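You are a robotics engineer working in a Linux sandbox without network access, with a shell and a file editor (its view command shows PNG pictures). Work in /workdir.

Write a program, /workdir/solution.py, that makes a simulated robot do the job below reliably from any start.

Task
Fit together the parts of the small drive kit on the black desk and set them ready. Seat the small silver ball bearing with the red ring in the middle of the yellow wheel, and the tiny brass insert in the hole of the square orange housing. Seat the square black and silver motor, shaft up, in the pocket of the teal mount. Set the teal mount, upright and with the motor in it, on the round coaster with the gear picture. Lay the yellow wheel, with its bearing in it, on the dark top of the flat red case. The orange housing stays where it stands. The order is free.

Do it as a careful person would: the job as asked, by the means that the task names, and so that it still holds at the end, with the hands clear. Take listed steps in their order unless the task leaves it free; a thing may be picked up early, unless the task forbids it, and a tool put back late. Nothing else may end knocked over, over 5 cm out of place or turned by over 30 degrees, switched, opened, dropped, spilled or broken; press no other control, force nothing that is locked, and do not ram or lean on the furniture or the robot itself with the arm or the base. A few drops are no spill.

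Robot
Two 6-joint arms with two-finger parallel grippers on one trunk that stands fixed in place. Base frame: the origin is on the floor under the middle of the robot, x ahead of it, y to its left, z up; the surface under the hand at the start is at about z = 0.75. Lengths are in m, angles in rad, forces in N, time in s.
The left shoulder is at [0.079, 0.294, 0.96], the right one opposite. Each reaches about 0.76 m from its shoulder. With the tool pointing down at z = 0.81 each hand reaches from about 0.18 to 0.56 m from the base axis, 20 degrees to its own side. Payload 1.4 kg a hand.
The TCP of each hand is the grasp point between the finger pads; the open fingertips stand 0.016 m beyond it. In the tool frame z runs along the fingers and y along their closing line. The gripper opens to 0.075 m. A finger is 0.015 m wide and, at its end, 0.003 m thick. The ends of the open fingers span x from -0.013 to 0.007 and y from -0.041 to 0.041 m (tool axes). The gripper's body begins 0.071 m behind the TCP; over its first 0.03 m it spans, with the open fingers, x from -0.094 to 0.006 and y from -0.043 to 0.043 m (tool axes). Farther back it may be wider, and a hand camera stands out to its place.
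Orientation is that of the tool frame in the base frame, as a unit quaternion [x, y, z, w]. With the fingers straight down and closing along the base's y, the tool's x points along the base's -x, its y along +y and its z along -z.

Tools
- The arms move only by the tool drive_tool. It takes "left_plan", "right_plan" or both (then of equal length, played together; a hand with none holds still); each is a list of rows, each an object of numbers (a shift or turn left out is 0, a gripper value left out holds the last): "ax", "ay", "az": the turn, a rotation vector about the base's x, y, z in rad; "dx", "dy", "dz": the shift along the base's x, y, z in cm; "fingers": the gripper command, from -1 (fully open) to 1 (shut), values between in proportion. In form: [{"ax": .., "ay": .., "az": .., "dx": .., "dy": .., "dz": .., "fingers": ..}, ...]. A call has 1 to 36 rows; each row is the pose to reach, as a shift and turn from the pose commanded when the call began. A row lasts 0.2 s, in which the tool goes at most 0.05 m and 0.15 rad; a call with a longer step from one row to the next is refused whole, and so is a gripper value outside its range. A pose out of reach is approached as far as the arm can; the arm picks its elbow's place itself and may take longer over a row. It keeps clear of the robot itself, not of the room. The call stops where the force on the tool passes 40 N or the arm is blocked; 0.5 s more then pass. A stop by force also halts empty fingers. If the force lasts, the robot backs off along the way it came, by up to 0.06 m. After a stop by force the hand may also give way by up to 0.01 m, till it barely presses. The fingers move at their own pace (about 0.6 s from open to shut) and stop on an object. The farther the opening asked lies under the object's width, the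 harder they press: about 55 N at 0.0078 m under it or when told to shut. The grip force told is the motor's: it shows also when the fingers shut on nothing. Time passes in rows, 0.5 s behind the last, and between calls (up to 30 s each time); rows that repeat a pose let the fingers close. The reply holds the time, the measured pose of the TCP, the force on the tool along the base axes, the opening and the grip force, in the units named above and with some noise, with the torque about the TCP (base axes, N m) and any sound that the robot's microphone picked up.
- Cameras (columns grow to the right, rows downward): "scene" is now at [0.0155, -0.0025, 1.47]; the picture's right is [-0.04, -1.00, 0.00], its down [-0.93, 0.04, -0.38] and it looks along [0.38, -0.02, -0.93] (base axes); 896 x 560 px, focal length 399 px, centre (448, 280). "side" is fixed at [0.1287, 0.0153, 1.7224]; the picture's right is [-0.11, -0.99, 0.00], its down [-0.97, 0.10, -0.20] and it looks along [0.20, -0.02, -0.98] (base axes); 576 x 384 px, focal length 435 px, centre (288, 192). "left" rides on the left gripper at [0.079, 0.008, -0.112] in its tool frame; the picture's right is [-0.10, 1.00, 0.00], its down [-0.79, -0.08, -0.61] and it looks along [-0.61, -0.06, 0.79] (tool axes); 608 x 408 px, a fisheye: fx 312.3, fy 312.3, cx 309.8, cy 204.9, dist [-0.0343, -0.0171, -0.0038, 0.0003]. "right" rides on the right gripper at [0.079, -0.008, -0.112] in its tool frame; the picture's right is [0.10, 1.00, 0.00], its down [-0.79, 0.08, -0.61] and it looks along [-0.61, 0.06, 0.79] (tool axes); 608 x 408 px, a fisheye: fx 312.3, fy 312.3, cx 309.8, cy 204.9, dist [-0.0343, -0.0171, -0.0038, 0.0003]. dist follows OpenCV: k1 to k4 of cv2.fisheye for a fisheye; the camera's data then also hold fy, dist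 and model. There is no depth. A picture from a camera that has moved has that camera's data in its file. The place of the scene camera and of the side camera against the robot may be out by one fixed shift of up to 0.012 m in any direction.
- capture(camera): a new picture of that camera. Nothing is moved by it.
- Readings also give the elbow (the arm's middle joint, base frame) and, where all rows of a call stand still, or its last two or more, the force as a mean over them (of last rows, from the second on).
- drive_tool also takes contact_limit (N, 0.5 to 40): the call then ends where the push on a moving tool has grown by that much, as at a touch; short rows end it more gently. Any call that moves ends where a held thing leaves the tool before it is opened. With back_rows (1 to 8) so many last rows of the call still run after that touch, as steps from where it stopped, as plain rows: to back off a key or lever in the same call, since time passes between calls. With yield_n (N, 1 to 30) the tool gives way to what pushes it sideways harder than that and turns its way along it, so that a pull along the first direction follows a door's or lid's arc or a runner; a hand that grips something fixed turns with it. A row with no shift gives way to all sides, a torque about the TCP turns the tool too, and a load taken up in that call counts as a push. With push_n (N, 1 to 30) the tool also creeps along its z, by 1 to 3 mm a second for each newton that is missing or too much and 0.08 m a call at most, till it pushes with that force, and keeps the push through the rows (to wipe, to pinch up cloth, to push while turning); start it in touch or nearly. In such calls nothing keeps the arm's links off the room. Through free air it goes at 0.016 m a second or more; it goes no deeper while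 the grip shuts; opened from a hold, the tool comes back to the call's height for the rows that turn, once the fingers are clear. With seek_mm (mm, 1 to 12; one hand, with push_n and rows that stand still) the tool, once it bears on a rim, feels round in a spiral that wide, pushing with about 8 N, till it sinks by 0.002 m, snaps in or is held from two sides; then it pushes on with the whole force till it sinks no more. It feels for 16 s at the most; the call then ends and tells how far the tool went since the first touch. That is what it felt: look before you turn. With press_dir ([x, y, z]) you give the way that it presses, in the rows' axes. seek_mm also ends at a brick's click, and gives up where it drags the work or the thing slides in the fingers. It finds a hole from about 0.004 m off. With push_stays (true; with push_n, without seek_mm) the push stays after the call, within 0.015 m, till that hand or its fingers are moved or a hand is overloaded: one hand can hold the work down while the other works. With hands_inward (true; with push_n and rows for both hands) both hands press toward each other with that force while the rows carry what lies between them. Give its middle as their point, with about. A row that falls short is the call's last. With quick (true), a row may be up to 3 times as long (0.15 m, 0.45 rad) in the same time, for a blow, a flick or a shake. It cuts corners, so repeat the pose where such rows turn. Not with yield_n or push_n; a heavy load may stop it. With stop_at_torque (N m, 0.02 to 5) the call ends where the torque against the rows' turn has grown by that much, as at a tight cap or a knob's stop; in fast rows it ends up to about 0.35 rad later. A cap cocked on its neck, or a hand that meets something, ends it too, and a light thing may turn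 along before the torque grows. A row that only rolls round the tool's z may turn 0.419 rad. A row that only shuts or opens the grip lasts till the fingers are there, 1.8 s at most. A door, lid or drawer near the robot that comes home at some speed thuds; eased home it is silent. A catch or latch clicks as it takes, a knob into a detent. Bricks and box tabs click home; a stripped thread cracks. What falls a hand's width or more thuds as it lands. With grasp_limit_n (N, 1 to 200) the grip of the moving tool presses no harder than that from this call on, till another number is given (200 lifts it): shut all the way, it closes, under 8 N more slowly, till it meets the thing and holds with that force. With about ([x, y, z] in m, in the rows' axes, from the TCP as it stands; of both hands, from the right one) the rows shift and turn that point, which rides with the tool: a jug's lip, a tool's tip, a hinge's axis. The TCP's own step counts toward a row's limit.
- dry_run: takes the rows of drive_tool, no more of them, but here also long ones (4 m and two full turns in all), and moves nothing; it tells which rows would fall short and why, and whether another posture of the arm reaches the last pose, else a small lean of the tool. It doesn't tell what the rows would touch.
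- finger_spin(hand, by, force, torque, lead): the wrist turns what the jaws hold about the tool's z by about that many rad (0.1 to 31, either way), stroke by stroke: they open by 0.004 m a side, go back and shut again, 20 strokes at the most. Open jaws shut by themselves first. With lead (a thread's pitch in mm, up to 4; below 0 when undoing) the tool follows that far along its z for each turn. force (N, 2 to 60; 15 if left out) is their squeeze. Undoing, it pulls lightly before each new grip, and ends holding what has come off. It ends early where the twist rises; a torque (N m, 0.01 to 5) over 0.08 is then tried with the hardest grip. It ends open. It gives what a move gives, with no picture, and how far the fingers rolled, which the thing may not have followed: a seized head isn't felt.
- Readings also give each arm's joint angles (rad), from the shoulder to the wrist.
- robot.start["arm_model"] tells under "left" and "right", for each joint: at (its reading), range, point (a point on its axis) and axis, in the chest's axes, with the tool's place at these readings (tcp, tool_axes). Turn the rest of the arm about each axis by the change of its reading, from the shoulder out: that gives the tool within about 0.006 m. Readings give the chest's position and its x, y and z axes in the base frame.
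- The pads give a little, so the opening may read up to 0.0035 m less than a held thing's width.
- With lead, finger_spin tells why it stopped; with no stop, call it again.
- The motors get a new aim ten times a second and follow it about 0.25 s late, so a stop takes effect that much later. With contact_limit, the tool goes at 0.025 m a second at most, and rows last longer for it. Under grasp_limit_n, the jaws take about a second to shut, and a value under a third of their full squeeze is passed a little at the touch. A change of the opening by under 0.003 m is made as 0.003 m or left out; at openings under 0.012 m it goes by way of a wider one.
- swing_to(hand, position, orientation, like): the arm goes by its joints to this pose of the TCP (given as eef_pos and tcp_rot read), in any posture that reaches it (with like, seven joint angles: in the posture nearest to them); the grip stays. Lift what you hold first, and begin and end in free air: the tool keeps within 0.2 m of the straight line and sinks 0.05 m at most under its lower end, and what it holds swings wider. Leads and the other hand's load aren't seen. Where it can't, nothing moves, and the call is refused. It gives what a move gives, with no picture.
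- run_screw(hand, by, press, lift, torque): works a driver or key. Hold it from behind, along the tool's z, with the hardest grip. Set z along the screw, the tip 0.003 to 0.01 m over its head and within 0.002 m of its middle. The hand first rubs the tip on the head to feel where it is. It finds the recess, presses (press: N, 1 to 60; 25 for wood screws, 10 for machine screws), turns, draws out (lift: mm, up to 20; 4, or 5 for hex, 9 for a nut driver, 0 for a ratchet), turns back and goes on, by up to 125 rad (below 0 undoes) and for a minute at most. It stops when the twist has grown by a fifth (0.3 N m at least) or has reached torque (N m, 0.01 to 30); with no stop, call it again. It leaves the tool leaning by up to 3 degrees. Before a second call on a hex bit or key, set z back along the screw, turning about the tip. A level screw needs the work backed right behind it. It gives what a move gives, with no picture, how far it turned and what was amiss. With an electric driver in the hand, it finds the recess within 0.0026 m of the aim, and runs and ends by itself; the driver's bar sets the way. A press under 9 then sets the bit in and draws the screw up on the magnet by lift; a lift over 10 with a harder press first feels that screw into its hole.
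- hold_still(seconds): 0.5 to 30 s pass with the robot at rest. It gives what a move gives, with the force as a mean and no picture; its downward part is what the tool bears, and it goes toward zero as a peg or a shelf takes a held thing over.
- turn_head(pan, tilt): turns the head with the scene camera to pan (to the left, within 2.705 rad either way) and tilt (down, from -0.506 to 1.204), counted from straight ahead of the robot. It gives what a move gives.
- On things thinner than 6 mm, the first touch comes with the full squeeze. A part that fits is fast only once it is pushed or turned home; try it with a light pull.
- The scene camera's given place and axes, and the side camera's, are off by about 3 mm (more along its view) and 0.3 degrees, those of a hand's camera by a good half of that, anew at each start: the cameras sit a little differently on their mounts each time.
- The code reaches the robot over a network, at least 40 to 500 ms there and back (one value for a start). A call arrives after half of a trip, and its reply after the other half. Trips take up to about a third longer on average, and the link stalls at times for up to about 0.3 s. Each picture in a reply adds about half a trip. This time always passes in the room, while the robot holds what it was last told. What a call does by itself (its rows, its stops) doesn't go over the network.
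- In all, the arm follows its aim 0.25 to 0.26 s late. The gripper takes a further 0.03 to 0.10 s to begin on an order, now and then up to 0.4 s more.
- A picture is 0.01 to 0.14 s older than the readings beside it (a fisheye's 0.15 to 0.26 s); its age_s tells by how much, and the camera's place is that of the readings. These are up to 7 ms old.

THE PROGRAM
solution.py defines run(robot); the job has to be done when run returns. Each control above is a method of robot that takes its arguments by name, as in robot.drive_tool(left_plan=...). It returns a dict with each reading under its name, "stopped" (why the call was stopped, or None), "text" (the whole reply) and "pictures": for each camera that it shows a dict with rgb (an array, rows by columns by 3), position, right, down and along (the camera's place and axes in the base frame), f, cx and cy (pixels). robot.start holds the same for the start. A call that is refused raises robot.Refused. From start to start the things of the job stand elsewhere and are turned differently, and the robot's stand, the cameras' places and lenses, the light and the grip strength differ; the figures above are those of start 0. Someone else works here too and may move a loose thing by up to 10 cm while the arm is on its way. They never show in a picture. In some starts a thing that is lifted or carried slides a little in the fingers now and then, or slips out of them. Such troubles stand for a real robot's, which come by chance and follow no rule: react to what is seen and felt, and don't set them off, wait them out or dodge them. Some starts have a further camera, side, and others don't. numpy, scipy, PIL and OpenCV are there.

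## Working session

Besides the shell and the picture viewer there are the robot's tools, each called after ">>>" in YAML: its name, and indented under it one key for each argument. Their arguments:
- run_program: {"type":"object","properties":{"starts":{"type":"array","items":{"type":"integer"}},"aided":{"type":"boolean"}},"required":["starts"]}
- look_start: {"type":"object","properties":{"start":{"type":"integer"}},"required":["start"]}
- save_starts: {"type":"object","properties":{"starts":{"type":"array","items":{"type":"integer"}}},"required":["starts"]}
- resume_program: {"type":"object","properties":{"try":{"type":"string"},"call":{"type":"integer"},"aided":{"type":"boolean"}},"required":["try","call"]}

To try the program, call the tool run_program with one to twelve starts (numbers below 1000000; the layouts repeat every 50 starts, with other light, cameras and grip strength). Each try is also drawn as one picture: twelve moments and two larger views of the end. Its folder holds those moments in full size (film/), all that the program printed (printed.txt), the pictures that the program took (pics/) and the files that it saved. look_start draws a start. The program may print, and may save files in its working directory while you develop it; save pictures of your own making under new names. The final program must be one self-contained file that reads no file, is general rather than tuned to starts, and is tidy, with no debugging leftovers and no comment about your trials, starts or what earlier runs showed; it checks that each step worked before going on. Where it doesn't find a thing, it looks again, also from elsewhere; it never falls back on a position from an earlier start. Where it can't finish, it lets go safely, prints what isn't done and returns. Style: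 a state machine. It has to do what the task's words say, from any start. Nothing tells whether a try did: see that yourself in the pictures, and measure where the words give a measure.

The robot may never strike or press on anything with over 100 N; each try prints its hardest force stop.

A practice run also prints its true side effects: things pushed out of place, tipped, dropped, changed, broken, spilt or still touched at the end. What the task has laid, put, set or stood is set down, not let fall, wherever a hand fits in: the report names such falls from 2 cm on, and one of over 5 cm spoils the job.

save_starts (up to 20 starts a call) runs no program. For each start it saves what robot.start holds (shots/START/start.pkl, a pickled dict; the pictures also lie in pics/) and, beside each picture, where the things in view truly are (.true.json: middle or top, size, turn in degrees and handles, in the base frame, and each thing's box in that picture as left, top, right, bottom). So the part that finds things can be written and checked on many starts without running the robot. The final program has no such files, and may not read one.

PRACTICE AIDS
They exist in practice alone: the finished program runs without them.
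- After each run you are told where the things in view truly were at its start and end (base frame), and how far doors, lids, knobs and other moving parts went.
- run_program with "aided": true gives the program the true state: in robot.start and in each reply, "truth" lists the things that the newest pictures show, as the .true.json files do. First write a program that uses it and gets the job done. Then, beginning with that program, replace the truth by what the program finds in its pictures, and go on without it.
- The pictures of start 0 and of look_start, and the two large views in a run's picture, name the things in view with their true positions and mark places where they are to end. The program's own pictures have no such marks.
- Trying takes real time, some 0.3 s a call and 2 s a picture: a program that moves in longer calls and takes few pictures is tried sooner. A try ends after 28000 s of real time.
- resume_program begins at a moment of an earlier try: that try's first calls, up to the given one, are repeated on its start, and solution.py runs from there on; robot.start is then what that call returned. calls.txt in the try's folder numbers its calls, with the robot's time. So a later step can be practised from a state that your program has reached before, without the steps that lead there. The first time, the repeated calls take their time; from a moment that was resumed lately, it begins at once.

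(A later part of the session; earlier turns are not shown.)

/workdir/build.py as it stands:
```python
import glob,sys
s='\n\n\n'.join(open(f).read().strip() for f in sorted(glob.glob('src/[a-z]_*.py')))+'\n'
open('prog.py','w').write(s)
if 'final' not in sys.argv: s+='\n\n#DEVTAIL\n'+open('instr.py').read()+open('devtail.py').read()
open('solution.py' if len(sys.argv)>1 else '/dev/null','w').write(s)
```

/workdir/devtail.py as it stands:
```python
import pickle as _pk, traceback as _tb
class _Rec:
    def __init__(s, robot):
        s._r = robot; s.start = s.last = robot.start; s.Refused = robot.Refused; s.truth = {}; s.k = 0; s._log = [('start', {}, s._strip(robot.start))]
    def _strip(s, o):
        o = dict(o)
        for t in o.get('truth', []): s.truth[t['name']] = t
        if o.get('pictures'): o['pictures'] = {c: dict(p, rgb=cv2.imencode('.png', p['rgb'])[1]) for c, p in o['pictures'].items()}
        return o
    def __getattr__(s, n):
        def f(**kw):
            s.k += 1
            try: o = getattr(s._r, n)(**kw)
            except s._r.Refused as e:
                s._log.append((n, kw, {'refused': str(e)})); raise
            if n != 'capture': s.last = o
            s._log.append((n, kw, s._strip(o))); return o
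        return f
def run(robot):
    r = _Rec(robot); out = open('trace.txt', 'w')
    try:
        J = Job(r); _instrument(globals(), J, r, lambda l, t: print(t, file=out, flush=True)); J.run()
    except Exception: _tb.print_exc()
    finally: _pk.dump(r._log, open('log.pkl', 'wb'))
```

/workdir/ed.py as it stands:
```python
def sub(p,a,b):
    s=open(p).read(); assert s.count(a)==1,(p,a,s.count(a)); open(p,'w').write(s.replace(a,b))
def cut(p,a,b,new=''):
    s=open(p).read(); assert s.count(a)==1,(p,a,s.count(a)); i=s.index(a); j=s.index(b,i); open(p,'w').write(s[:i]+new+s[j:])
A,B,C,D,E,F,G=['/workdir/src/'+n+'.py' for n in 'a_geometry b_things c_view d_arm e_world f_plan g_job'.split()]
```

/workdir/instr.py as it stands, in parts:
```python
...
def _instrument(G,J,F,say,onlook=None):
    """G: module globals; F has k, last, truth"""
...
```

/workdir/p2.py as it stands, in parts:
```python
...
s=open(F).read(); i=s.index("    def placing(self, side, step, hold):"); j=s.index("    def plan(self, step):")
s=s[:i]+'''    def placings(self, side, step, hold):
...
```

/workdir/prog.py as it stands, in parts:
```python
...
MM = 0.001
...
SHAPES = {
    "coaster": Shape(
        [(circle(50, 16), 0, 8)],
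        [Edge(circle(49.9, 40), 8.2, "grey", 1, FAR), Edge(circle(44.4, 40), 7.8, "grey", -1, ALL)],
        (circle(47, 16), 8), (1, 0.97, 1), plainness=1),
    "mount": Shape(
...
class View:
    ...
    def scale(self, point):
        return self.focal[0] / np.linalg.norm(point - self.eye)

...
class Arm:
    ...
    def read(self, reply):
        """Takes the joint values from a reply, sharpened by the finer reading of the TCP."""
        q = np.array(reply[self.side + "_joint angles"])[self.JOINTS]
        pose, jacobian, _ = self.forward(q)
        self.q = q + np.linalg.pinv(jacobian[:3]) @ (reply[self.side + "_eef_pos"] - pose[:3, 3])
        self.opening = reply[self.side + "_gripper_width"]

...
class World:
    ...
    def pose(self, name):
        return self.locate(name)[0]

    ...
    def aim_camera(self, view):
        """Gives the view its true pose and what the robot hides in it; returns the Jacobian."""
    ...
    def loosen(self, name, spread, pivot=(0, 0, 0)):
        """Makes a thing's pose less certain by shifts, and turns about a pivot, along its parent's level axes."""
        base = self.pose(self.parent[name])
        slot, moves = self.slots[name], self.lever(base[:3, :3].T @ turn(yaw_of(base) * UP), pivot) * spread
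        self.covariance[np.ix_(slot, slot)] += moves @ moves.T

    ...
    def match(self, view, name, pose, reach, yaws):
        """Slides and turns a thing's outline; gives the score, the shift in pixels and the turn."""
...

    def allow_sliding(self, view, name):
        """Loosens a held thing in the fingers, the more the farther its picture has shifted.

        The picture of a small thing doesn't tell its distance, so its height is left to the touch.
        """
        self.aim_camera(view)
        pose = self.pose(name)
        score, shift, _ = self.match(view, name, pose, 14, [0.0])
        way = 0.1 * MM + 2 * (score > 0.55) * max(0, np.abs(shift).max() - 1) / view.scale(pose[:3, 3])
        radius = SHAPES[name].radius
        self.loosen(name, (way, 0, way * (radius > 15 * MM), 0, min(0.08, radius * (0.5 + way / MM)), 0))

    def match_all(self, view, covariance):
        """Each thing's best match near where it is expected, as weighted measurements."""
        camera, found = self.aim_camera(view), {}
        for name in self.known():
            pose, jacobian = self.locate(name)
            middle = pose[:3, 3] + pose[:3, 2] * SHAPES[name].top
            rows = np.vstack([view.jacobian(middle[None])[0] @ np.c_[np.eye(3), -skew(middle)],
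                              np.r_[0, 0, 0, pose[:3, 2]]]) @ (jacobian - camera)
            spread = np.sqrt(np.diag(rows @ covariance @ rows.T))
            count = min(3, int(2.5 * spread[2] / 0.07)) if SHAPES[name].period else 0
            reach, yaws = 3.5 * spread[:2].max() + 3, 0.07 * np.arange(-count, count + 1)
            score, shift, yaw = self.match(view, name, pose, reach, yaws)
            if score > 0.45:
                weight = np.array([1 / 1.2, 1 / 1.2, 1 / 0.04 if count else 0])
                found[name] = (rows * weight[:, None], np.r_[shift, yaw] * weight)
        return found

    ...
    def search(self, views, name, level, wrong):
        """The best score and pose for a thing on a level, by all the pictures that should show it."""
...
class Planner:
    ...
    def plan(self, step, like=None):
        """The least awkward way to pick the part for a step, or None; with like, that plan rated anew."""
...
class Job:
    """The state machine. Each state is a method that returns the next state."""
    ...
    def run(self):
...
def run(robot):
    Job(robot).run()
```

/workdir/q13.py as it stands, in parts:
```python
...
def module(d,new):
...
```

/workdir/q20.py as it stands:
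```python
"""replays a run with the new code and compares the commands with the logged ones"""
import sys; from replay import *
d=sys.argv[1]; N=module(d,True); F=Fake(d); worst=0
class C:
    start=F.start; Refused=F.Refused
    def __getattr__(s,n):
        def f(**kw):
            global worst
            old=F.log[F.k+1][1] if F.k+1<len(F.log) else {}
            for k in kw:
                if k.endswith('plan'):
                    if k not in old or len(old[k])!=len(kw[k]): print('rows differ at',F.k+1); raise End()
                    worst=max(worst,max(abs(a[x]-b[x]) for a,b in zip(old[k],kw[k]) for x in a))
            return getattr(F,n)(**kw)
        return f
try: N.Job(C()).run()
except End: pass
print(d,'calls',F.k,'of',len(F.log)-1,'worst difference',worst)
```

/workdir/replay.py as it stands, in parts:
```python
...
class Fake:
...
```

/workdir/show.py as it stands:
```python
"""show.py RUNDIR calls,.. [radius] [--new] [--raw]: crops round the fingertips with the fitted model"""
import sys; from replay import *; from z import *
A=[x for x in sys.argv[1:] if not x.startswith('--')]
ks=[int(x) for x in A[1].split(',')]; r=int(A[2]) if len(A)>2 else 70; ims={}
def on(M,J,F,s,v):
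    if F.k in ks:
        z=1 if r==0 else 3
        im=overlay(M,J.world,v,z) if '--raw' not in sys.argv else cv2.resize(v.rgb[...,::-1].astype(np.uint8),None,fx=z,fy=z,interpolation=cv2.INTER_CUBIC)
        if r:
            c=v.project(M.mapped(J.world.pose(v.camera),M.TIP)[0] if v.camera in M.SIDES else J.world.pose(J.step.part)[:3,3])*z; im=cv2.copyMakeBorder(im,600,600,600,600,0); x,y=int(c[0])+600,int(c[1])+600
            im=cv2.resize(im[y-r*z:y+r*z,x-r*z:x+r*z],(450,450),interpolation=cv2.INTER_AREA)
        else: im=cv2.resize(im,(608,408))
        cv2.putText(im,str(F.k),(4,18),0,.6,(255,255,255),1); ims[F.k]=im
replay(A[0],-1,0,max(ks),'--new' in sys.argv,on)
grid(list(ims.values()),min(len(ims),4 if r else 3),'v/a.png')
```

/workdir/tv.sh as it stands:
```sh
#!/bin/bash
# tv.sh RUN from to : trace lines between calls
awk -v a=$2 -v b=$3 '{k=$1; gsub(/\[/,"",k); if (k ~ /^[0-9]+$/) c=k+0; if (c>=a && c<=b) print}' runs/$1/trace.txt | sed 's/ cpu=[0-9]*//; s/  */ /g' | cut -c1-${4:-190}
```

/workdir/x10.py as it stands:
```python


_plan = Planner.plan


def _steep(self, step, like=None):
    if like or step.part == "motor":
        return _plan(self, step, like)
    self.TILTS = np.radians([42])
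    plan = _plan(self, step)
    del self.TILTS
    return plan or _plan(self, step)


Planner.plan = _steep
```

View /workdir/runs/036_start77/film.png

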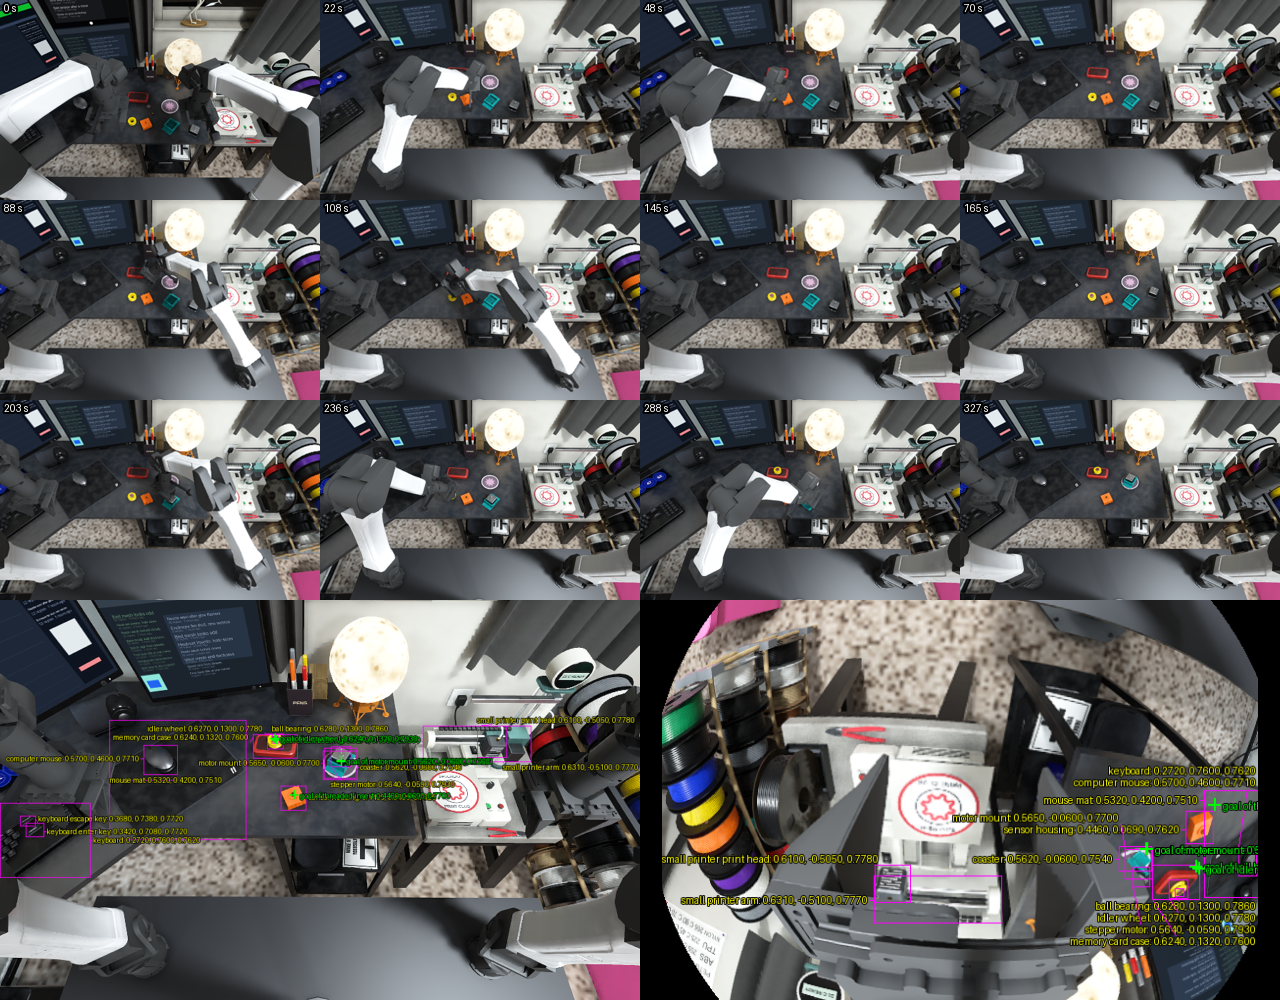

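```bash
cd /workdir && export OMP_NUM_THREADS=1 OPENBLAS_NUM_THREADS=1; ./tv.sh 036_start72 4 61 165; timeout 200 python show.py runs/036_start72 17,19,21,26,36,38,46,50 60 --raw
```

```text
 4 scene 
 search coaster 0.88 [606.0 -74.0 750.0] true [600.0 -70.0 754.0]
 search mount 0.73 [380.6 -117.5 750.0] true [378.0 -113.0 762.0]
 search wheel 0.61 [492.0 103.5 750.0] true [487.0 106.0 758.0]
 search housing 0.76 [403.3 43.8 750.0] true [399.0 47.0 762.0]
 search case 0.80 [627.8 56.0 750.0] true [620.0 58.0 760.0]
 search motor 0.86 [401.3 -233.6 750.0] true [398.0 -227.0 780.0]
 search bearing 0.78 [526.0 -10.0 750.0] true [520.0 -8.0 753.0]
 search insert 0.80 [493.6 41.8 750.0] true [488.0 44.0 754.0]
 4 scene coa mou whe hou cas mot bea ins
 4 left coa mou whe hou cas mot bea ins
 4 right coa mou whe hou mot ins
[4 t=9] choose 
[4 t=9] approach insert left tilt 42 head -45 cost 0.92 -> housing
 5 follow n18 err [1.0 -0.0 0.4] went [247.5 -382.2 -112.0] F[-1.8 2.7 0.1] w 74.9
 6 left coa mou hou cas bea ins | tip-p [4.5 9.0 91.4] fs [-2.0 0.6 3.0]
 7 grip [29.0] went [0.3 0.8 0.4] F[1.5 -0.2 0.2] w 29.3
 8 follow n6 err [0.3 -0.4 -0.1] went [-7.0 -6.6 -48.3] F[0.3 -0.2 2.0] w 29.3
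 9 left coa mou whe hou cas bea ins | tip-p [3.8 0.9 44.0] fs [-2.0 0.6 3.0]
 10 follow n4 err [-0.1 0.2 -0.5] went [-0.9 0.0 -24.3] F[0.8 0.5 2.6] w 29.3
 11 left mou whe hou cas bea ins | tip-p [2.9 0.5 19.4] fs [-2.0 0.6 3.0]
[11 t=25] close_in insert
 12 follow n3 err [-1.3 0.8 -1.6] went [-1.5 0.3 -13.3] F[-0.9 1.6 2.2] w 29.3
 13 follow n3 err [0.6 0.1 0.5] went [2.4 -1.1 2.8] F[2.8 -0.8 -3.5] w 29.3
 14 nudge [-0.0 -0.0 -1.2] went [0.1 -0.2 0.1] F[-0.3 1.2 -1.3] w 29.3
 15 nudge [-0.0 -0.0 -1.3] went [0.9 -0.5 0.7] F[1.4 0.1 -0.9] w 29.3
 16 follow n3 err [0.5 0.3 -0.2] went [-1.5 1.0 -2.0] F[2.0 -1.1 -0.5] w 29.3
 17 left mou whe hou cas bea ins | tip-p [3.3 0.2 7.1] fs [-2.0 0.6 3.0]
[17 t=33] grasp insert
 18 grip [0.0] went [-0.0 0.5 -0.4] F[-0.8 1.0 0.2] w 7.6
 19 left mou whe hou cas | p-h [65.3 61.1 0.2] lean [-0.0 0.0] in [8.2 -0.0 19.0] w 7.6 TRUE [65.1 60.8 0.5]
 20 follow n5 err [-1.8 1.0 -4.1] went [-2.0 1.1 9.5] F[-1.0 0.0 -2.2] w 7.6
[20 t=38] carry insert
 21 left mou whe hou cas | p-h [63.7 60.4 8.9] lean [0.5 0.2] in [7.8 -0.0 19.6] w 7.6 TRUE [62.9 60.1 9.5]
 22 scene coa mou hou cas mot bea
 23 follow n4 err [0.0 0.2 -1.7] went [-0.4 0.4 26.1] F[-0.2 0.4 -1.6] w 7.6
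 24 follow n11 err [-0.3 -0.4 0.9] went [-89.3 3.1 0.9] F[2.9 -1.3 -1.4] w 7.6
[24 t=45] align insert
 25 left coa mou whe hou cas bea | p-h [-1.8 0.9 35.8] lean [-0.2 -0.0] in [7.8 -0.0 19.6] w 7.6 TRUE [-2.1 0.7 35.5]
 26 follow n3 err [-0.7 0.5 1.0] went [0.0 -1.5 -5.1] F[-2.5 2.7 1.2] w 7.6
 27 left coa mou whe hou cas bea | p-h [-0.5 0.1 31.2] lean [0.0 -0.0] in [7.8 -0.0 19.6] w 7.6 TRUE [-1.4 0.0 31.5]
 28 follow n3 err [-0.2 0.3 -0.5] went [0.1 -0.2 -3.8] F[-1.4 2.2 1.5] w 7.6
 29 left mou whe hou cas bea ins | p-h [-39.2 1.9 27.5] lean [2.0 0.5] in [37.1 1.7 -6.3] w 7.6 TRUE [-1.4 0.0 27.5]
 30 follow n5 err [-0.3 1.1 0.2] went [25.5 -28.0 6.5] F[-3.3 3.1 2.4] w 7.6
 31 left coa mou whe hou cas bea | p-h [-1.2 0.7 31.9] lean [0.2 -0.1] in [37.1 1.7 -6.3] w 7.6 TRUE [36.8 -1.2 33.5]
 32 follow n3 err [2.3 -1.2 1.8] went [2.7 -2.4 -1.6] F[-0.7 2.2 1.1] w 7.6
[32 t=55] gauge insert
 33 follow n3 err [0.2 -1.4 0.5] went [2.3 4.0 -2.9] F[-1.3 -0.4 2.6] w 7.6
 34 follow n4 err [-0.7 -0.4 -0.5] went [-0.8 1.0 -4.0] F[-0.3 -0.8 2.7] w 7.6
 35 nudge [-0.0 -0.0 -2.5] went [0.2 0.0 -2.5] F[-0.1 0.2 1.6] w 7.6
 36 nudge [-0.0 -0.0 -2.5] went [0.1 -0.4 -2.4] F[0.1 -0.6 2.2] w 7.6
 37 left mou whe hou cas bea | p-h [0.6 3.4 18.7] lean [0.1 0.3] in [37.1 1.7 -6.3] w 7.6 TRUE [38.2 1.5 20.5]
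 38 follow n3 err [-0.9 0.6 -0.8] went [-1.0 0.7 9.1] F[-0.2 0.7 -3.5] w 7.6
[38 t=64] align insert
 39 left coa mou whe hou cas bea | p-h [-13.5 3.9 32.1] lean [0.4 0.3] in [43.1 2.4 -18.5] w 7.6 TRUE [37.5 0.9 28.5]
 40 follow n4 err [0.4 0.6 0.2] went [7.1 -11.7 1.2] F[-2.3 2.7 0.5] w 7.6
 41 left coa mou whe hou cas bea | p-h [-0.4 2.3 33.1] lean [-0.1 0.1] in [43.1 2.4 -18.5] w 7.6 TRUE [50.9 -0.2 29.5]
 42 follow n3 err [0.3 0.4 0.6] went [-1.2 -1.8 -3.8] F[-0.7 3.1 1.8] w 7.6
 43 left coa mou whe hou cas bea | p-h [0.1 0.7 29.3] lean [-0.0 0.1] in [43.1 2.4 -18.5] w 7.6 TRUE [50.9 -1.4 26.5]
[43 t=70] lower insert
 44 follow n5 err [-0.3 -0.3 0.7] went [-0.9 -0.8 -6.6] F[-0.3 -0.1 2.0] w 7.6
 45 nudge [-0.0 -0.0 -2.5] went [-0.2 0.2 -2.6] F[0.0 1.1 2.2] w 7.6
 46 left mou whe hou cas bea | p-h [-0.3 -0.3 20.2] lean [-0.1 -0.0] in [43.1 2.4 -18.5] w 7.6 TRUE [50.9 -2.9 17.5]
[46 t=74] release insert
 47 nudge [-0.0 -0.0 -2.5] went [-0.1 0.0 -3.2] F[0.4 0.4 2.4] w 7.6
 48 grip [21.0] went [0.3 0.1 0.4] F[-1.5 0.3 0.0] w 20.5
 49 follow n5 err [0.6 -0.0 -1.2] went [0.4 0.1 18.5] F[0.4 -0.7 -2.5] w 20.5
[49 t=80] check insert
 50 left coa mou whe hou cas bea | p-h [-0.3 -0.1 20.0] lean [0.0 -0.0] tip-p [54.0 -2.4 18.7] TRUE [52.3 -1.4 -0.5]
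 51 follow n6 err [0.2 0.9 -1.0] went [-0.1 1.1 50.9] F[-0.8 0.9 -1.8] w 20.5
 52 follow n12 err [-0.6 -1.8 0.9] went [2.5 33.9 -2.1] F[-3.1 2.1 -1.0] w 74.9
 53 left coa mou whe hou !INS cas mot bea | p-h [-0.3 0.1 20.0] lean [0.0 -0.0] tip-p [33.6 -6.9 74.7] TRUE [36.3 -37.8 -0.5]
 54 follow n16 err [0.6 -0.7 -0.1] went [-32.1 -30.2 -4.2] F[1.5 -1.0 -0.9] w 74.9
 55 left coa mou whe hou !INS cas mot bea | p-h [-2.7 0.0 20.7] lean [-2.2 1.1] tip-p [36.7 -7.5 67.4] TRUE [48.6 19.5 -0.5]
[55 t=92] seek insert
 56 grip [74.9] went [-0.2 1.4 -0.5] F[-1.3 1.1 -1.2] w 74.9
 57 grip [75.0] went [0.4 0.4 0.1] F[-0.3 -1.0 -0.8] w 74.9
 58 left coa mou whe hou cas mot bea
 search insert 0.89 [436.7 7.5 750.0] true [435.0 9.0 754.0]
 search insert 0.32 [428.8 21.3 770.0] true [435.0 9.0 754.0]
 58 left coa mou whe hou cas mot bea ins | tip-p [-15.1 -27.4 88.1] fs [-2.0 0.6 2.9]
[58 t=95] survey insert
 59 follow n17 err [0.4 -0.5 1.7] went [-145.9 417.2 115.3] F[0.9 -1.0 -0.9] w 74.9
 60 scene coa mou whe hou cas mot bea ins
[60 t=101] choose insert
[60 t=101] approach insert right tilt 42 head 105 cost 1.01 -> housing
 61 follow n15 err [0.3 -0.3 -1.4] went [186.2 450.9 -110.7] F[-5.2 -2.9 0.2] w 74.9
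```

```bash
cd /workdir && export OMP_NUM_THREADS=1 OPENBLAS_NUM_THREADS=1; timeout 300 python show.py runs/036_start72 17,19,21,25,27,29,31,37 45
```

```text
(no output)
```

View /workdir/v/a.png

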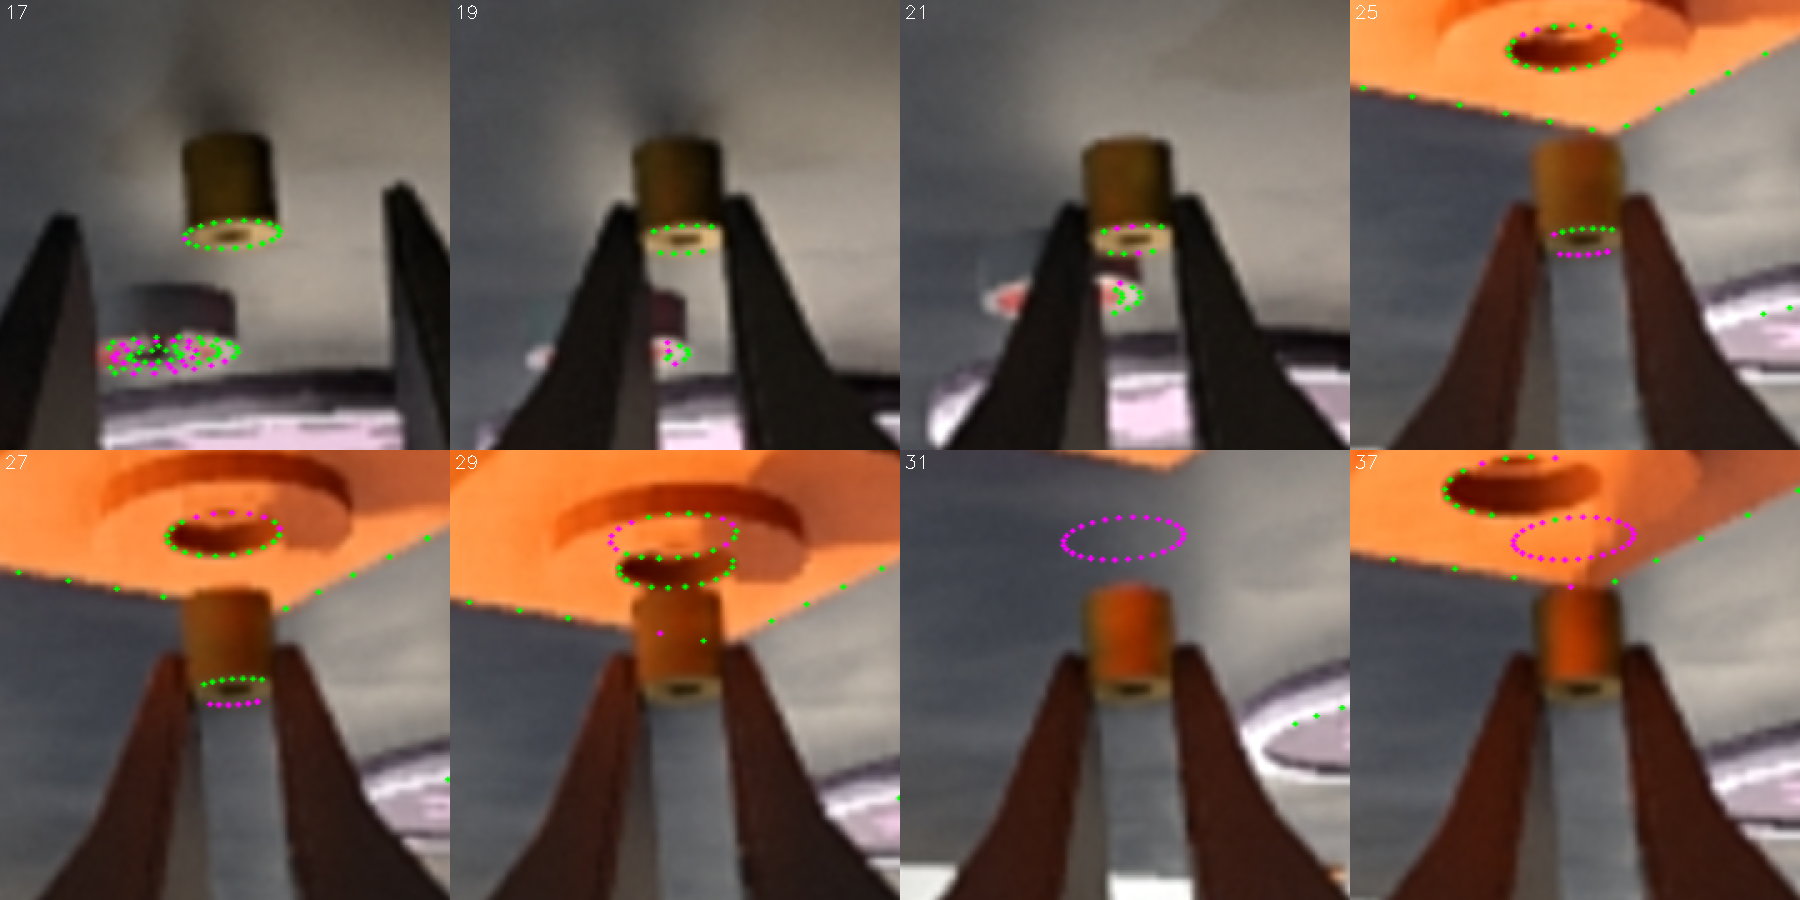

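```bash
cd /workdir && export OMP_NUM_THREADS=1 OPENBLAS_NUM_THREADS=1; cat > q29.py <<'E'
"""jumps of the in-hand estimate, with the error against the truth before and after"""
import glob,re,sys,numpy as np,collections
v=lambda s:np.array(s.split(),float)
tot=collections.Counter(); seen=collections.Counter()
for d in sorted(sum((glob.glob(g) for g in sys.argv[1:]),[])):
    try: T=open(d+'/trace.txt').read().split('\n')
    except FileNotFoundError: continue
    last=None; out=[]
    for l in T:
        if l[:1]=='[':
            w=l.split(); st,part=w[3],(w[4] if len(w)>4 else '')
            if st=='approach': tilt=w[7]; last=None
            if st=='grasp': last=None
            continue
        m=re.search(r'p-h \[(.*?)\].* in \[(.*?)\].*TRUE \[(.*?)\]',l)
        if not m: continue
        p,i,t=map(v,m.groups()); e=p-t
        if part in('insert','bearing'):
            tot[part,int(tilt)]+=1; seen[part,int(tilt)]+=(' '+part[:3]+' ') in l.split('|')[0]
        if last is not None and np.linalg.norm(i-last[0])>1.6: out.append(f'{part[:3]} t{tilt} {st}@{l.split()[0]} d{(i-last[0]).round(1)[[0,2]]} ex {last[1][0]:.1f}>{e[0]:.1f}')
        last=i,e
    if out: print(d[5:],' | '.join(out))
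for k in sorted(tot): print(k,seen[k],'/',tot[k],end='; ')
E
timeout 300 python q29.py 'runs/02[367]*' 'runs/03[01356]*' | cut -c1-330
```

```text
023_start39 mou t0 align@177 d[-1.3  1.7] ex 0.0>1.4 | mou t0 align@220 d[-1.3  1.1] ex -2.0>0.7
023_start68 mou t20 align@177 d[1.8 0.5] ex 0.5>-2.1
023_start87 ins t30 align@53 d[ 1.9 -3.1] ex 3.3>-0.8
026_start50 ins t0 align@77 d[-1.8  2.8] ex -2.2>-0.5
026_start58 ins t0 align@23 d[0.8 1.6] ex 1.4>0.2
026_start67 mou t0 align@169 d[-0.8  1.4] ex 0.6>0.5
026_start84 bea t0 align@68 d[ 0.8 -1.6] ex 0.4>-0.9
027_start80 ins t0 align@32 d[ 1.3 -1.9] ex 0.8>0.1
027_start84 ins t0 align@42 d[ 2.  -3.4] ex -0.4>-2.6 | ins t0 align@53 d[-0.9  1.5] ex -2.6>-1.4
030_start52 bea t0 align@96 d[ 1.  -1.5] ex 1.1>-0.3
030_start65 ins t0 carry@32 d[3.6 0.1] ex -1.7>-4.3 | ins t0 align@36 d[-4.  0.] ex -4.3>0.7
030_start69 bea t15 align@109 d[-1.6  2.6] ex -0.1>2.2
030_start72 mou t30 align@225 d[0.1 5. ] ex -1.1>0.0
030_start76 mou t38 align@247 d[2.8 3.3] ex 1.4>0.4
030_start88 ins t20 align@37 d[ 1.1 -1.9] ex 1.1>-2.1
035_start83 ins t20 gauge@78 d[-1.5  0.7] ex -0.4>0.6 | ins t20 align@80 d[ 0.9 -1.5] ex 0.6>-1.4
036_start4 bea t42 align@89 d[ 1.1 -1.9] ex 2.6>-1.4
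036_start72 ins t42 align@29 d[ 29.3 -25.9] ex 0.9>-37.8 | ins t42 align@39 d[  6.  -12.2] ex -37.6>-51.0 | mou t42 carry@274 d[-1.5  2. ] ex 1.3>4.0
036_start77 ins t42 carry@19 d[-1.2  1.9] ex -0.1>2.0 | ins t42 align@34 d[ 1.  -0.8] ex 1.8>0.9 | bea t42 carry@71 d[-0.9  1.4] ex 0.6>2.1 | bea t42 align@89 d[ 0.9 -1.6] ex 2.5>-0.2
('bearing', -10) 10 / 10; ('bearing', 0) 402 / 403; ('bearing', 8) 14 / 14; ('bearing', 15) 29 / 29; ('bearing', 20) 64 / 64; ('bearing', 25) 9 / 10; ('bearing', 42) 5 / 34; ('insert', 0) 271 / 343; ('insert', 20) 21 / 47; ('insert', 25) 9 / 31; ('insert', 30) 4 / 22; ('insert', 34) 1 / 11; ('insert', 38) 2 / 64; ('insert', 42) 
```

```bash
cd /workdir && export OMP_NUM_THREADS=1 OPENBLAS_NUM_THREADS=1; cat > q30.py <<'E'
"""when allow_sliding fires: score of the shifted match against the score in place"""
import glob; from replay import *
for d in sorted(sum((glob.glob(g) for g in sys.argv[1:]),[])):
    M=module(d); F=Fake(d); J=M.Job(F); W=J.world; out=[]; f=W.allow_sliding
    def al(view,name):
        W.aim_camera(view); pose=W.pose(name); s,sh,_=W.match(view,name,pose,14,[0.0]); s0=W.match(view,name,pose,1,[0.0])[0]
        if s>.55 and np.abs(sh).max()>1: out.append(f'{name[:3]}{np.degrees(J.plan.tilt):.0f}@{F.k} {s0:.2f}>{s:.2f} {sh[0]},{sh[1]}')
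        f(view,name)
    W.allow_sliding=al
    try: J.run()
    except End: pass
    print(d[5:],' | '.join(out),flush=True)
E
(timeout 570 python q30.py 'runs/036*' 'runs/035*' 'runs/031*' > /tmp/a.txt 2>&1 & timeout 570 python q30.py 'runs/030*' 'runs/027*' > /tmp/b.txt 2>&1; wait); grep -h start /tmp/a.txt /tmp/b.txt | cut -c1-300
```

```text
031_start51 mot0@144 0.69>0.71 1,-2 | whe25@221 0.82>0.89 -1,2
031_start60 
031_start62 
031_start64 bea0@64 0.74>0.77 0,2
031_start71 ins0@46 0.73>0.73 0,2
031_start73 ins0@36 0.66>0.79 0,3 | whe25@183 0.79>0.85 -1,2 | whe25@193 0.76>0.83 -2,1
031_start74 whe34@179 0.72>0.82 0,-2
031_start75 bea0@99 0.68>0.79 0,3 | whe20@212 0.64>0.85 -3,3
035_start41 whe42@177 0.69>0.79 -4,2 | whe42@179 0.80>0.84 -3,1
035_start65 whe38@180 0.72>0.85 -2,3 | whe38@182 0.83>0.88 -2,1
035_start69 mot0@204 0.71>0.73 0,2 | whe38@245 0.75>0.82 -2,2 | whe38@247 0.81>0.86 -2,1
035_start83 ins20@37 0.40>0.78 1,9 | ins20@78 0.74>0.79 0,2
035_start87 whe42@174 0.76>0.82 0,2
035_start91 ins38@43 0.58>0.64 0,2
036_start4 ins42@35 0.18>0.56 14,-8 | mou42@199 0.72>0.78 1,2
036_start72 ins42@29 0.15>0.57 -14,-10 | ins42@37 0.00>0.60 -14,-9 | whe42@239 0.73>0.79 -2,2 | whe42@245 0.73>0.84 -1,-2 | mou42@272 0.77>0.81 -1,2
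036_start77 whe42@168 0.75>0.83 -4,2 | whe42@170 0.77>0.84 -3,1
027_start50 bea0@65 0.70>0.75 0,2
027_start58 mot0@120 0.35>0.62 1,-6
027_start63 mot0@140 0.72>0.69 -1,-2 | whe0@190 0.85>0.90 2,1 | whe0@192 0.85>0.91 2,1
027_start66 
027_start80 whe20@152 0.79>0.86 -2,1
027_start84 ins0@19 0.48>0.64 0,3
030_start52 ins20@32 0.71>0.73 1,-2 | mot15@125 0.67>0.75 0,2 | whe38@191 0.79>0.85 -2,1 | mou30@237 0.79>0.85 -2,0 | mou30@239 0.79>0.85 -2,0
030_start54 whe38@144 0.70>0.78 -1,3
030_start55 ins25@42 0.48>0.55 -6,-1 | whe34@181 0.72>0.81 -2,1 | mou34@277 0.77>0.84 0,2
030_start61 ins34@41 0.22>0.57 14,-13 | ins34@51 0.24>0.58 14,-12 | mou20@213 0.69>0.85 1,3
030_start65 ins0@36 0.00>0.74 1,8 | whe38@210 0.80>0.85 -1,2
030_start69 whe38@233 0.76>0.84 -2,2
030_start70 bea20@63 0.77>0.83 0,2
030_start72 ins0@42 0.76>0.80 0,2 | bea20@89 0.77>0.81 0,2 | whe34@183 0.62>0.66 2,1 | mou30@211 0.84>0.89 -1,2 | mou30@225 0.30>0.88 0,-10 | mou30@227 0.84>0.88 -2,0 | mou30@229 0.84>0.88 -2,0 | mou30@231 0.84>0.88 -2,0
030_start76 ins25@50 0.64>0.77 0,-2 | mou38@247 0.11>0.79 1,-10 | mou38@249 0.78>0.83 2,2 | mou38@251 0.75>0.82 1,2
030_start77 
030_start78 ins20@36 0.75>0.75 2,-1 | ins20@40 0.50>0.56 7,-2 | mot0@117 0.75>0.75 0,-2 | whe34@157 0.68>0.77 -1,2
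030_start88 bea0@74 0.69>0.72 0,2 | whe34@182 0.71>0.82 -3,2
```

```bash
cd /workdir && export OMP_NUM_THREADS=1 OPENBLAS_NUM_THREADS=1; cat > e2.py <<'E'
from ed import *
cut(E,'''    def allow_sliding(self, view, name):''','''    def match_all(''','''    def allow_sliding(self, view, name):
        """Loosens a held thing in the fingers, the more the farther its picture has shifted along the pads.

        A match far to one side is a false one, since the fingers hold the thing that way. The
        picture of a small thing doesn't tell its distance, so its height is left to the touch.
        """
        self.aim_camera(view)
        pose, radius = self.pose(name), SHAPES[name].radius
        score, shift, _ = self.match(view, name, pose, 14, [0.0])
        pixels = max(0, np.abs(shift).max() - 1) if score > 0.55 and abs(shift[0]) < 5 else 0
        way = 0.1 * MM + min(radius / 2, 2 * pixels / view.scale(pose[:3, 3]))
        self.loosen(name, (way, 0, way * (radius > 15 * MM), 0, min(0.08, radius * (0.5 + way / MM)), 0))

''')
E
PYTHONPATH=. python e2.py && python build.py && cat > q31.py <<'E'
from replay import *
M=module('x',True); exec(open('x10.py').read(),M.__dict__); F=Fake('runs/036_start72'); F.stop=29; J=M.Job(F)
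_instrument(M.__dict__,J,F,lambda l,*x: l<=1 and F.k>=19 and print(*x))
try: J.run()
except End: pass
E
timeout 200 python q31.py | cut -c1-170; (for s in 41 91 69 87 65 83; do timeout 90 python q20.py runs/035_start$s | tail -2; done > /tmp/a.txt 2>&1 & for s in 51 60 62 64 71 73 74 75; do timeout 70 python q20.py runs/031_start$s | tail -2; done > /tmp/b.txt 2>&1; wait); grep -hv 'The kit' /tmp/a.txt /tmp/b.txt
```

```text
runs/035_start41 calls 244 of 244 worst difference 0
runs/035_start91 calls 267 of 267 worst difference 0
runs/035_start69 calls 304 of 304 worst difference 0
runs/035_start87 calls 234 of 234 worst difference 0
runs/035_start65 calls 240 of 240 worst difference 0
rows differ at 74
runs/035_start83 calls 73 of 251 worst difference 1.3241510577232218
runs/031_start51 calls 280 of 280 worst difference 0
runs/031_start60 calls 226 of 226 worst difference 0
runs/031_start62 calls 211 of 211 worst difference 0
runs/031_start64 calls 213 of 213 worst difference 0
runs/031_start71 calls 225 of 225 worst difference 0
runs/031_start73 calls 242 of 242 worst difference 0
runs/031_start74 calls 230 of 230 worst difference 0
runs/031_start75 calls 265 of 265 worst difference 0Traceback (most recent call last):
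  File "/workdir/q31.py", line 3, in <module>
    _instrument(M.__dict__,J,F,lambda l,*x: l<=1 and F.k>=19 and print(*x))
    ^^^^^^^^^^^
NameError: name '_instrument' is not defined
```

```bash
cd /workdir && export OMP_NUM_THREADS=1 OPENBLAS_NUM_THREADS=1; sed -i '1a from instr import _instrument' q31.py; timeout 200 python q31.py | cut -c1-170; echo OLD; ./tv.sh 035_start83 30 60 170 | grep p-h; echo NEW; timeout 200 python replay.py runs/035_start83 1 30 60 --new | grep p-h | sed 's/  */ /g' | cut -c1-170
```

```text
   19 left mou whe hou cas | p-h [65.3 61.1 0.2] lean [-0.0 0.0] in [8.2 -0.0 19.0] w 7.6 TRUE [65.1 60.8 0.5]
[20 t=38 cpu=4] carry insert
   21 left mou whe hou cas | p-h [63.7 60.4 8.9] lean [0.5 0.2] in [7.8 -0.0 19.6] w 7.6 TRUE [62.9 60.1 9.5]
   22 scene coa mou hou cas mot bea
[24 t=45 cpu=5] align insert
   25 left coa mou whe hou cas bea | p-h [-1.8 0.9 35.8] lean [-0.2 -0.0] in [7.8 -0.0 19.6] w 7.6 TRUE [-2.1 0.7 35.5]
   27 left coa mou whe hou cas bea | p-h [-0.5 0.1 31.2] lean [0.0 -0.0] in [7.8 -0.0 19.6] w 7.6 TRUE [-1.4 0.0 31.5]
   29 left mou whe hou cas bea | p-h [-0.1 0.1 27.5] lean [0.2 0.0] in [7.8 -0.0 19.6] w 7.6 TRUE [-1.4 0.0 27.5]
[29 t=50 cpu=5] gauge insert
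OLD
 37 left coa cas mot !INS | p-h [257.8 111.1 -0.6] lean [0.1 0.0] in [12.7 0.0 24.1] w 7.5 TRUE [260.0 111.6 3.5]
NEW
 37 left coa cas mot !INS | p-h [257.8 111.1 -0.6] lean [0.1 0.0] in [12.7 0.0 24.1] w 7.5 TRUE [260.0 111.6 3.5]
```

```bash
cd /workdir && export OMP_NUM_THREADS=1 OPENBLAS_NUM_THREADS=1; ./tv.sh 035_start83 5 84 150 | grep -v -E '^ *[0-9]+ (follow|nudge)' ; echo NEW; timeout 200 python replay.py runs/035_start83 1 36 76 --new | grep -E 'p-h|tip-p|DIV' | sed 's/  */ /g' | cut -c1-150; timeout 200 python show.py runs/035_start83 35,37,45,62 45
```

```text
 6 left coa mot ins | tip-p [4.9 2.6 95.4] fs [0.0 -2.0 1.5]
 7 grip [29.0] went [1.2 0.7 -3.3] F[2.8 -2.4 0.3] w 29.6
 10 left coa cas mot ins | tip-p [3.4 -1.6 40.3] fs [0.0 -2.0 1.5]
 13 left coa cas mot ins | tip-p [5.8 -1.1 17.5] fs [0.0 -2.0 1.5]
[13 t=24] close_in insert
 20 left coa cas mot ins | tip-p [5.4 1.1 6.8] fs [0.0 -2.0 1.5]
 22 left coa cas mot ins | tip-p [4.5 0.9 4.1] fs [0.0 -2.0 1.5]
 29 left coa cas mot ins | tip-p [4.7 1.0 7.4] fs [0.0 -2.0 1.5]
 35 left coa cas mot ins | tip-p [5.6 0.9 6.7] fs [0.0 -2.0 1.5]
[35 t=48] grasp insert
 36 grip [0.0] went [2.1 -0.2 4.9] F[3.5 -0.7 -0.4] w 7.5
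 37 left coa cas mot !INS | p-h [257.8 111.1 -0.6] lean [0.1 0.0] in [12.7 0.0 24.1] w 7.5 TRUE [260.0 111.6 3.5]
 38 grip [29.0] went [2.0 -0.8 4.1] F[1.6 -0.7 -0.4] w 29.6
[38 t=51] close_in insert
 45 left coa cas mot ins | tip-p [1.0 -0.5 5.0] fs [0.0 -2.0 1.5]
 52 left coa cas mot ins | tip-p [5.9 0.4 9.0] fs [0.0 -2.0 1.5]
 59 left coa cas mot ins | tip-p [3.5 0.4 5.5] fs [0.0 -2.0 1.5]
[59 t=76] grasp insert
 60 grip [0.0] went [0.7 -1.0 0.8] F[4.6 -2.8 0.1] w 7.5
 61 left coa cas mot | p-h [259.3 112.8 0.1] lean [-1.7 0.1] in [8.2 0.0 20.1] w 7.5 TRUE [260.1 113.7 1.5]
[62 t=79] carry insert
 63 left coa cas mot | p-h [260.7 112.9 13.6] lean [-1.7 0.1] in [8.1 -0.0 20.3] w 7.5 TRUE [261.5 113.5 14.5]
 64 scene coa mou whe hou mot bea
[67 t=90] align insert
 68 left coa whe hou cas bea | p-h [-5.9 8.5 39.8] lean [-0.7 0.1] in [8.0 -0.0 20.4] w 7.5 TRUE [-5.3 8.8 40.5]
 70 left coa whe hou cas bea | p-h [-1.3 0.4 34.3] lean [0.0 0.1] in [7.9 -0.0 20.5] w 7.5 TRUE [-0.9 0.5 35.5]
 72 left coa whe hou cas bea | p-h [1.0 0.3 30.1] lean [-0.2 -0.2] in [7.9 -0.0 20.5] w 7.5 TRUE [1.4 0.4 30.5]
[72 t=93] gauge insert
 78 left coa whe hou cas bea ins | p-h [3.6 5.0 22.4] lean [0.8 0.1] in [6.4 -0.0 21.2] w 7.5 TRUE [3.0 5.2 23.5]
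[79 t=102] align insert
 80 left coa whe hou cas bea | p-h [2.5 5.1 32.9] lean [0.6 0.2] in [7.3 0.1 19.7] w 7.5 TRUE [3.9 4.7 32.5]
 82 left coa whe hou cas bea | p-h [-0.0 3.4 32.5] lean [0.1 -0.4] in [7.3 0.1 19.7] w 7.5 TRUE [0.7 3.1 32.5]
 84 left coa whe hou cas bea | p-h [0.1 0.2 30.0] lean [-0.1 0.1] in [7.2 0.1 19.8] w 7.5 TRUE [1.4 0.4 29.5]
[84 t=105] lower insert
NEW
 37 left coa cas mot !INS | p-h [257.8 111.1 -0.6] lean [0.1 0.0] in [12.7 0.0 24.1] w 7.5 TRUE [260.0 111.6 3.5]
 45 left coa cas mot ins | tip-p [1.2 -0.5 5.0] fs [0.0 -2.0 1.5]
 52 left coa cas mot ins | tip-p [6.1 0.4 9.0] fs [0.0 -2.0 1.5]
 59 left coa cas mot ins | tip-p [3.7 0.4 5.5] fs [0.0 -2.0 1.5]
 61 left coa cas mot | p-h [259.1 112.8 0.1] lean [-0.7 0.1] in [8.4 0.0 20.0] w 7.5 TRUE [260.1 113.8 1.5]
 63 left coa cas mot | p-h [260.5 113.0 13.6] lean [-0.7 0.1] in [8.2 -0.0 20.2] w 7.5 TRUE [261.4 113.5 14.5]
 68 left coa whe hou cas bea | p-h [-6.0 8.5 39.8] lean [0.3 0.1] in [8.1 -0.0 20.3] w 7.5 TRUE [-5.3 8.8 40.5]
 70 left coa whe hou cas bea | p-h [-1.4 0.4 34.3] lean [1.0 0.1] in [8.1 -0.0 20.4] w 7.5 TRUE [-0.9 0.5 35.5]
 72 left coa whe hou cas bea | p-h [0.8 0.3 30.1] lean [0.8 -0.2] in [8.1 -0.0 20.4] w 7.5 TRUE [1.4 0.4 30.5]
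```

```bash
cd /workdir && export OMP_NUM_THREADS=1 OPENBLAS_NUM_THREADS=1; python build.py final && cp -r src src_037 && cp solution.py final_037.py && python -m py_compile solution.py && echo "DEVTAIL lines: $(grep -c DEVTAIL solution.py)"; awk 'length>120{print "long line " FNR}' solution.py; grep -n -E 'truth|open\(|pickle|_steep|print\(' solution.py; diff final_032.py solution.py
```

```text
DEVTAIL lines: 0
1800:            print(f"Not done: the {step.part} is not {'in' if step.seat < step.mouth else 'on'} the {step.host}.")
1802:            print("The kit is fitted together and set ready.")
940c940
<         """Loosens a held thing in the fingers, the more the farther its picture has shifted.
---
>         """Loosens a held thing in the fingers, the more the farther its picture has shifted along the pads.
942c942,943
<         The picture of a small thing doesn't tell its distance, so its height is left to the touch.
---
>         A match far to one side is a false one, since the fingers hold the thing that way. The
>         picture of a small thing doesn't tell its distance, so its height is left to the touch.
945c946
<         pose = self.pose(name)
---
>         pose, radius = self.pose(name), SHAPES[name].radius
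947,948c948,949
<         way = 0.1 * MM + 2 * (score > 0.55) * max(0, np.abs(shift).max() - 1) / view.scale(pose[:3, 3])
<         radius = SHAPES[name].radius
---
>         pixels = max(0, np.abs(shift).max() - 1) if score > 0.55 and abs(shift[0]) < 5 else 0
>         way = 0.1 * MM + min(radius / 2, 2 * pixels / view.scale(pose[:3, 3]))
1097c1098
<     TILTS = np.radians([0, 8, 15, 20, 25, 30, 34, 38, -10, -20])
---
>     TILTS = np.radians([0, 8, 15, 20, 25, 30, 34, 38, 42, -10, -20])
1200,1201c1201,1202
<     def plan(self, step):
<         """The least awkward way to pick the part for a step, or None."""
---
>     def plan(self, step, like=None):
>         """The least awkward way to pick the part for a step, or None; with like, that plan rated anew."""
1203a1205,1206
>         if like:
>             headings = headings[[np.abs(wrapped(headings - like.heading)).argmin()]]
1205,1206c1208,1209
<         for tilt in self.TILTS:
<             for side in SIDES:
---
>         for tilt in [like.tilt] if like else self.TILTS:
>             for side in [like.side] if like else SIDES:
1218a1222,1228
>     def revision(self, step, plan):
>         """A clearly better plan than one that a close look has shown to be awkward, or None."""
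>         rated = self.plan(step, plan)
>         cost = rated.cost if rated else math.inf
>         other = self.plan(step) if cost > plan.cost + 0.3 else None
>         return other if other and other.cost < cost - 0.3 else None
> 
1272c1282
<         self.grasps, self.lowerings, self.inspections, self.stops = 0, 0, 0, []
---
>         self.grasps, self.lowerings, self.inspections, self.revisions, self.stops = 0, 0, 0, 0, []
1594a1605,1608
>         revision = self.revisions < self.TRIES and self.planner.revision(self.step, self.plan)
>         if revision:
>             self.plan, self.revisions = revision, self.revisions + 1
>             return self.approach
```

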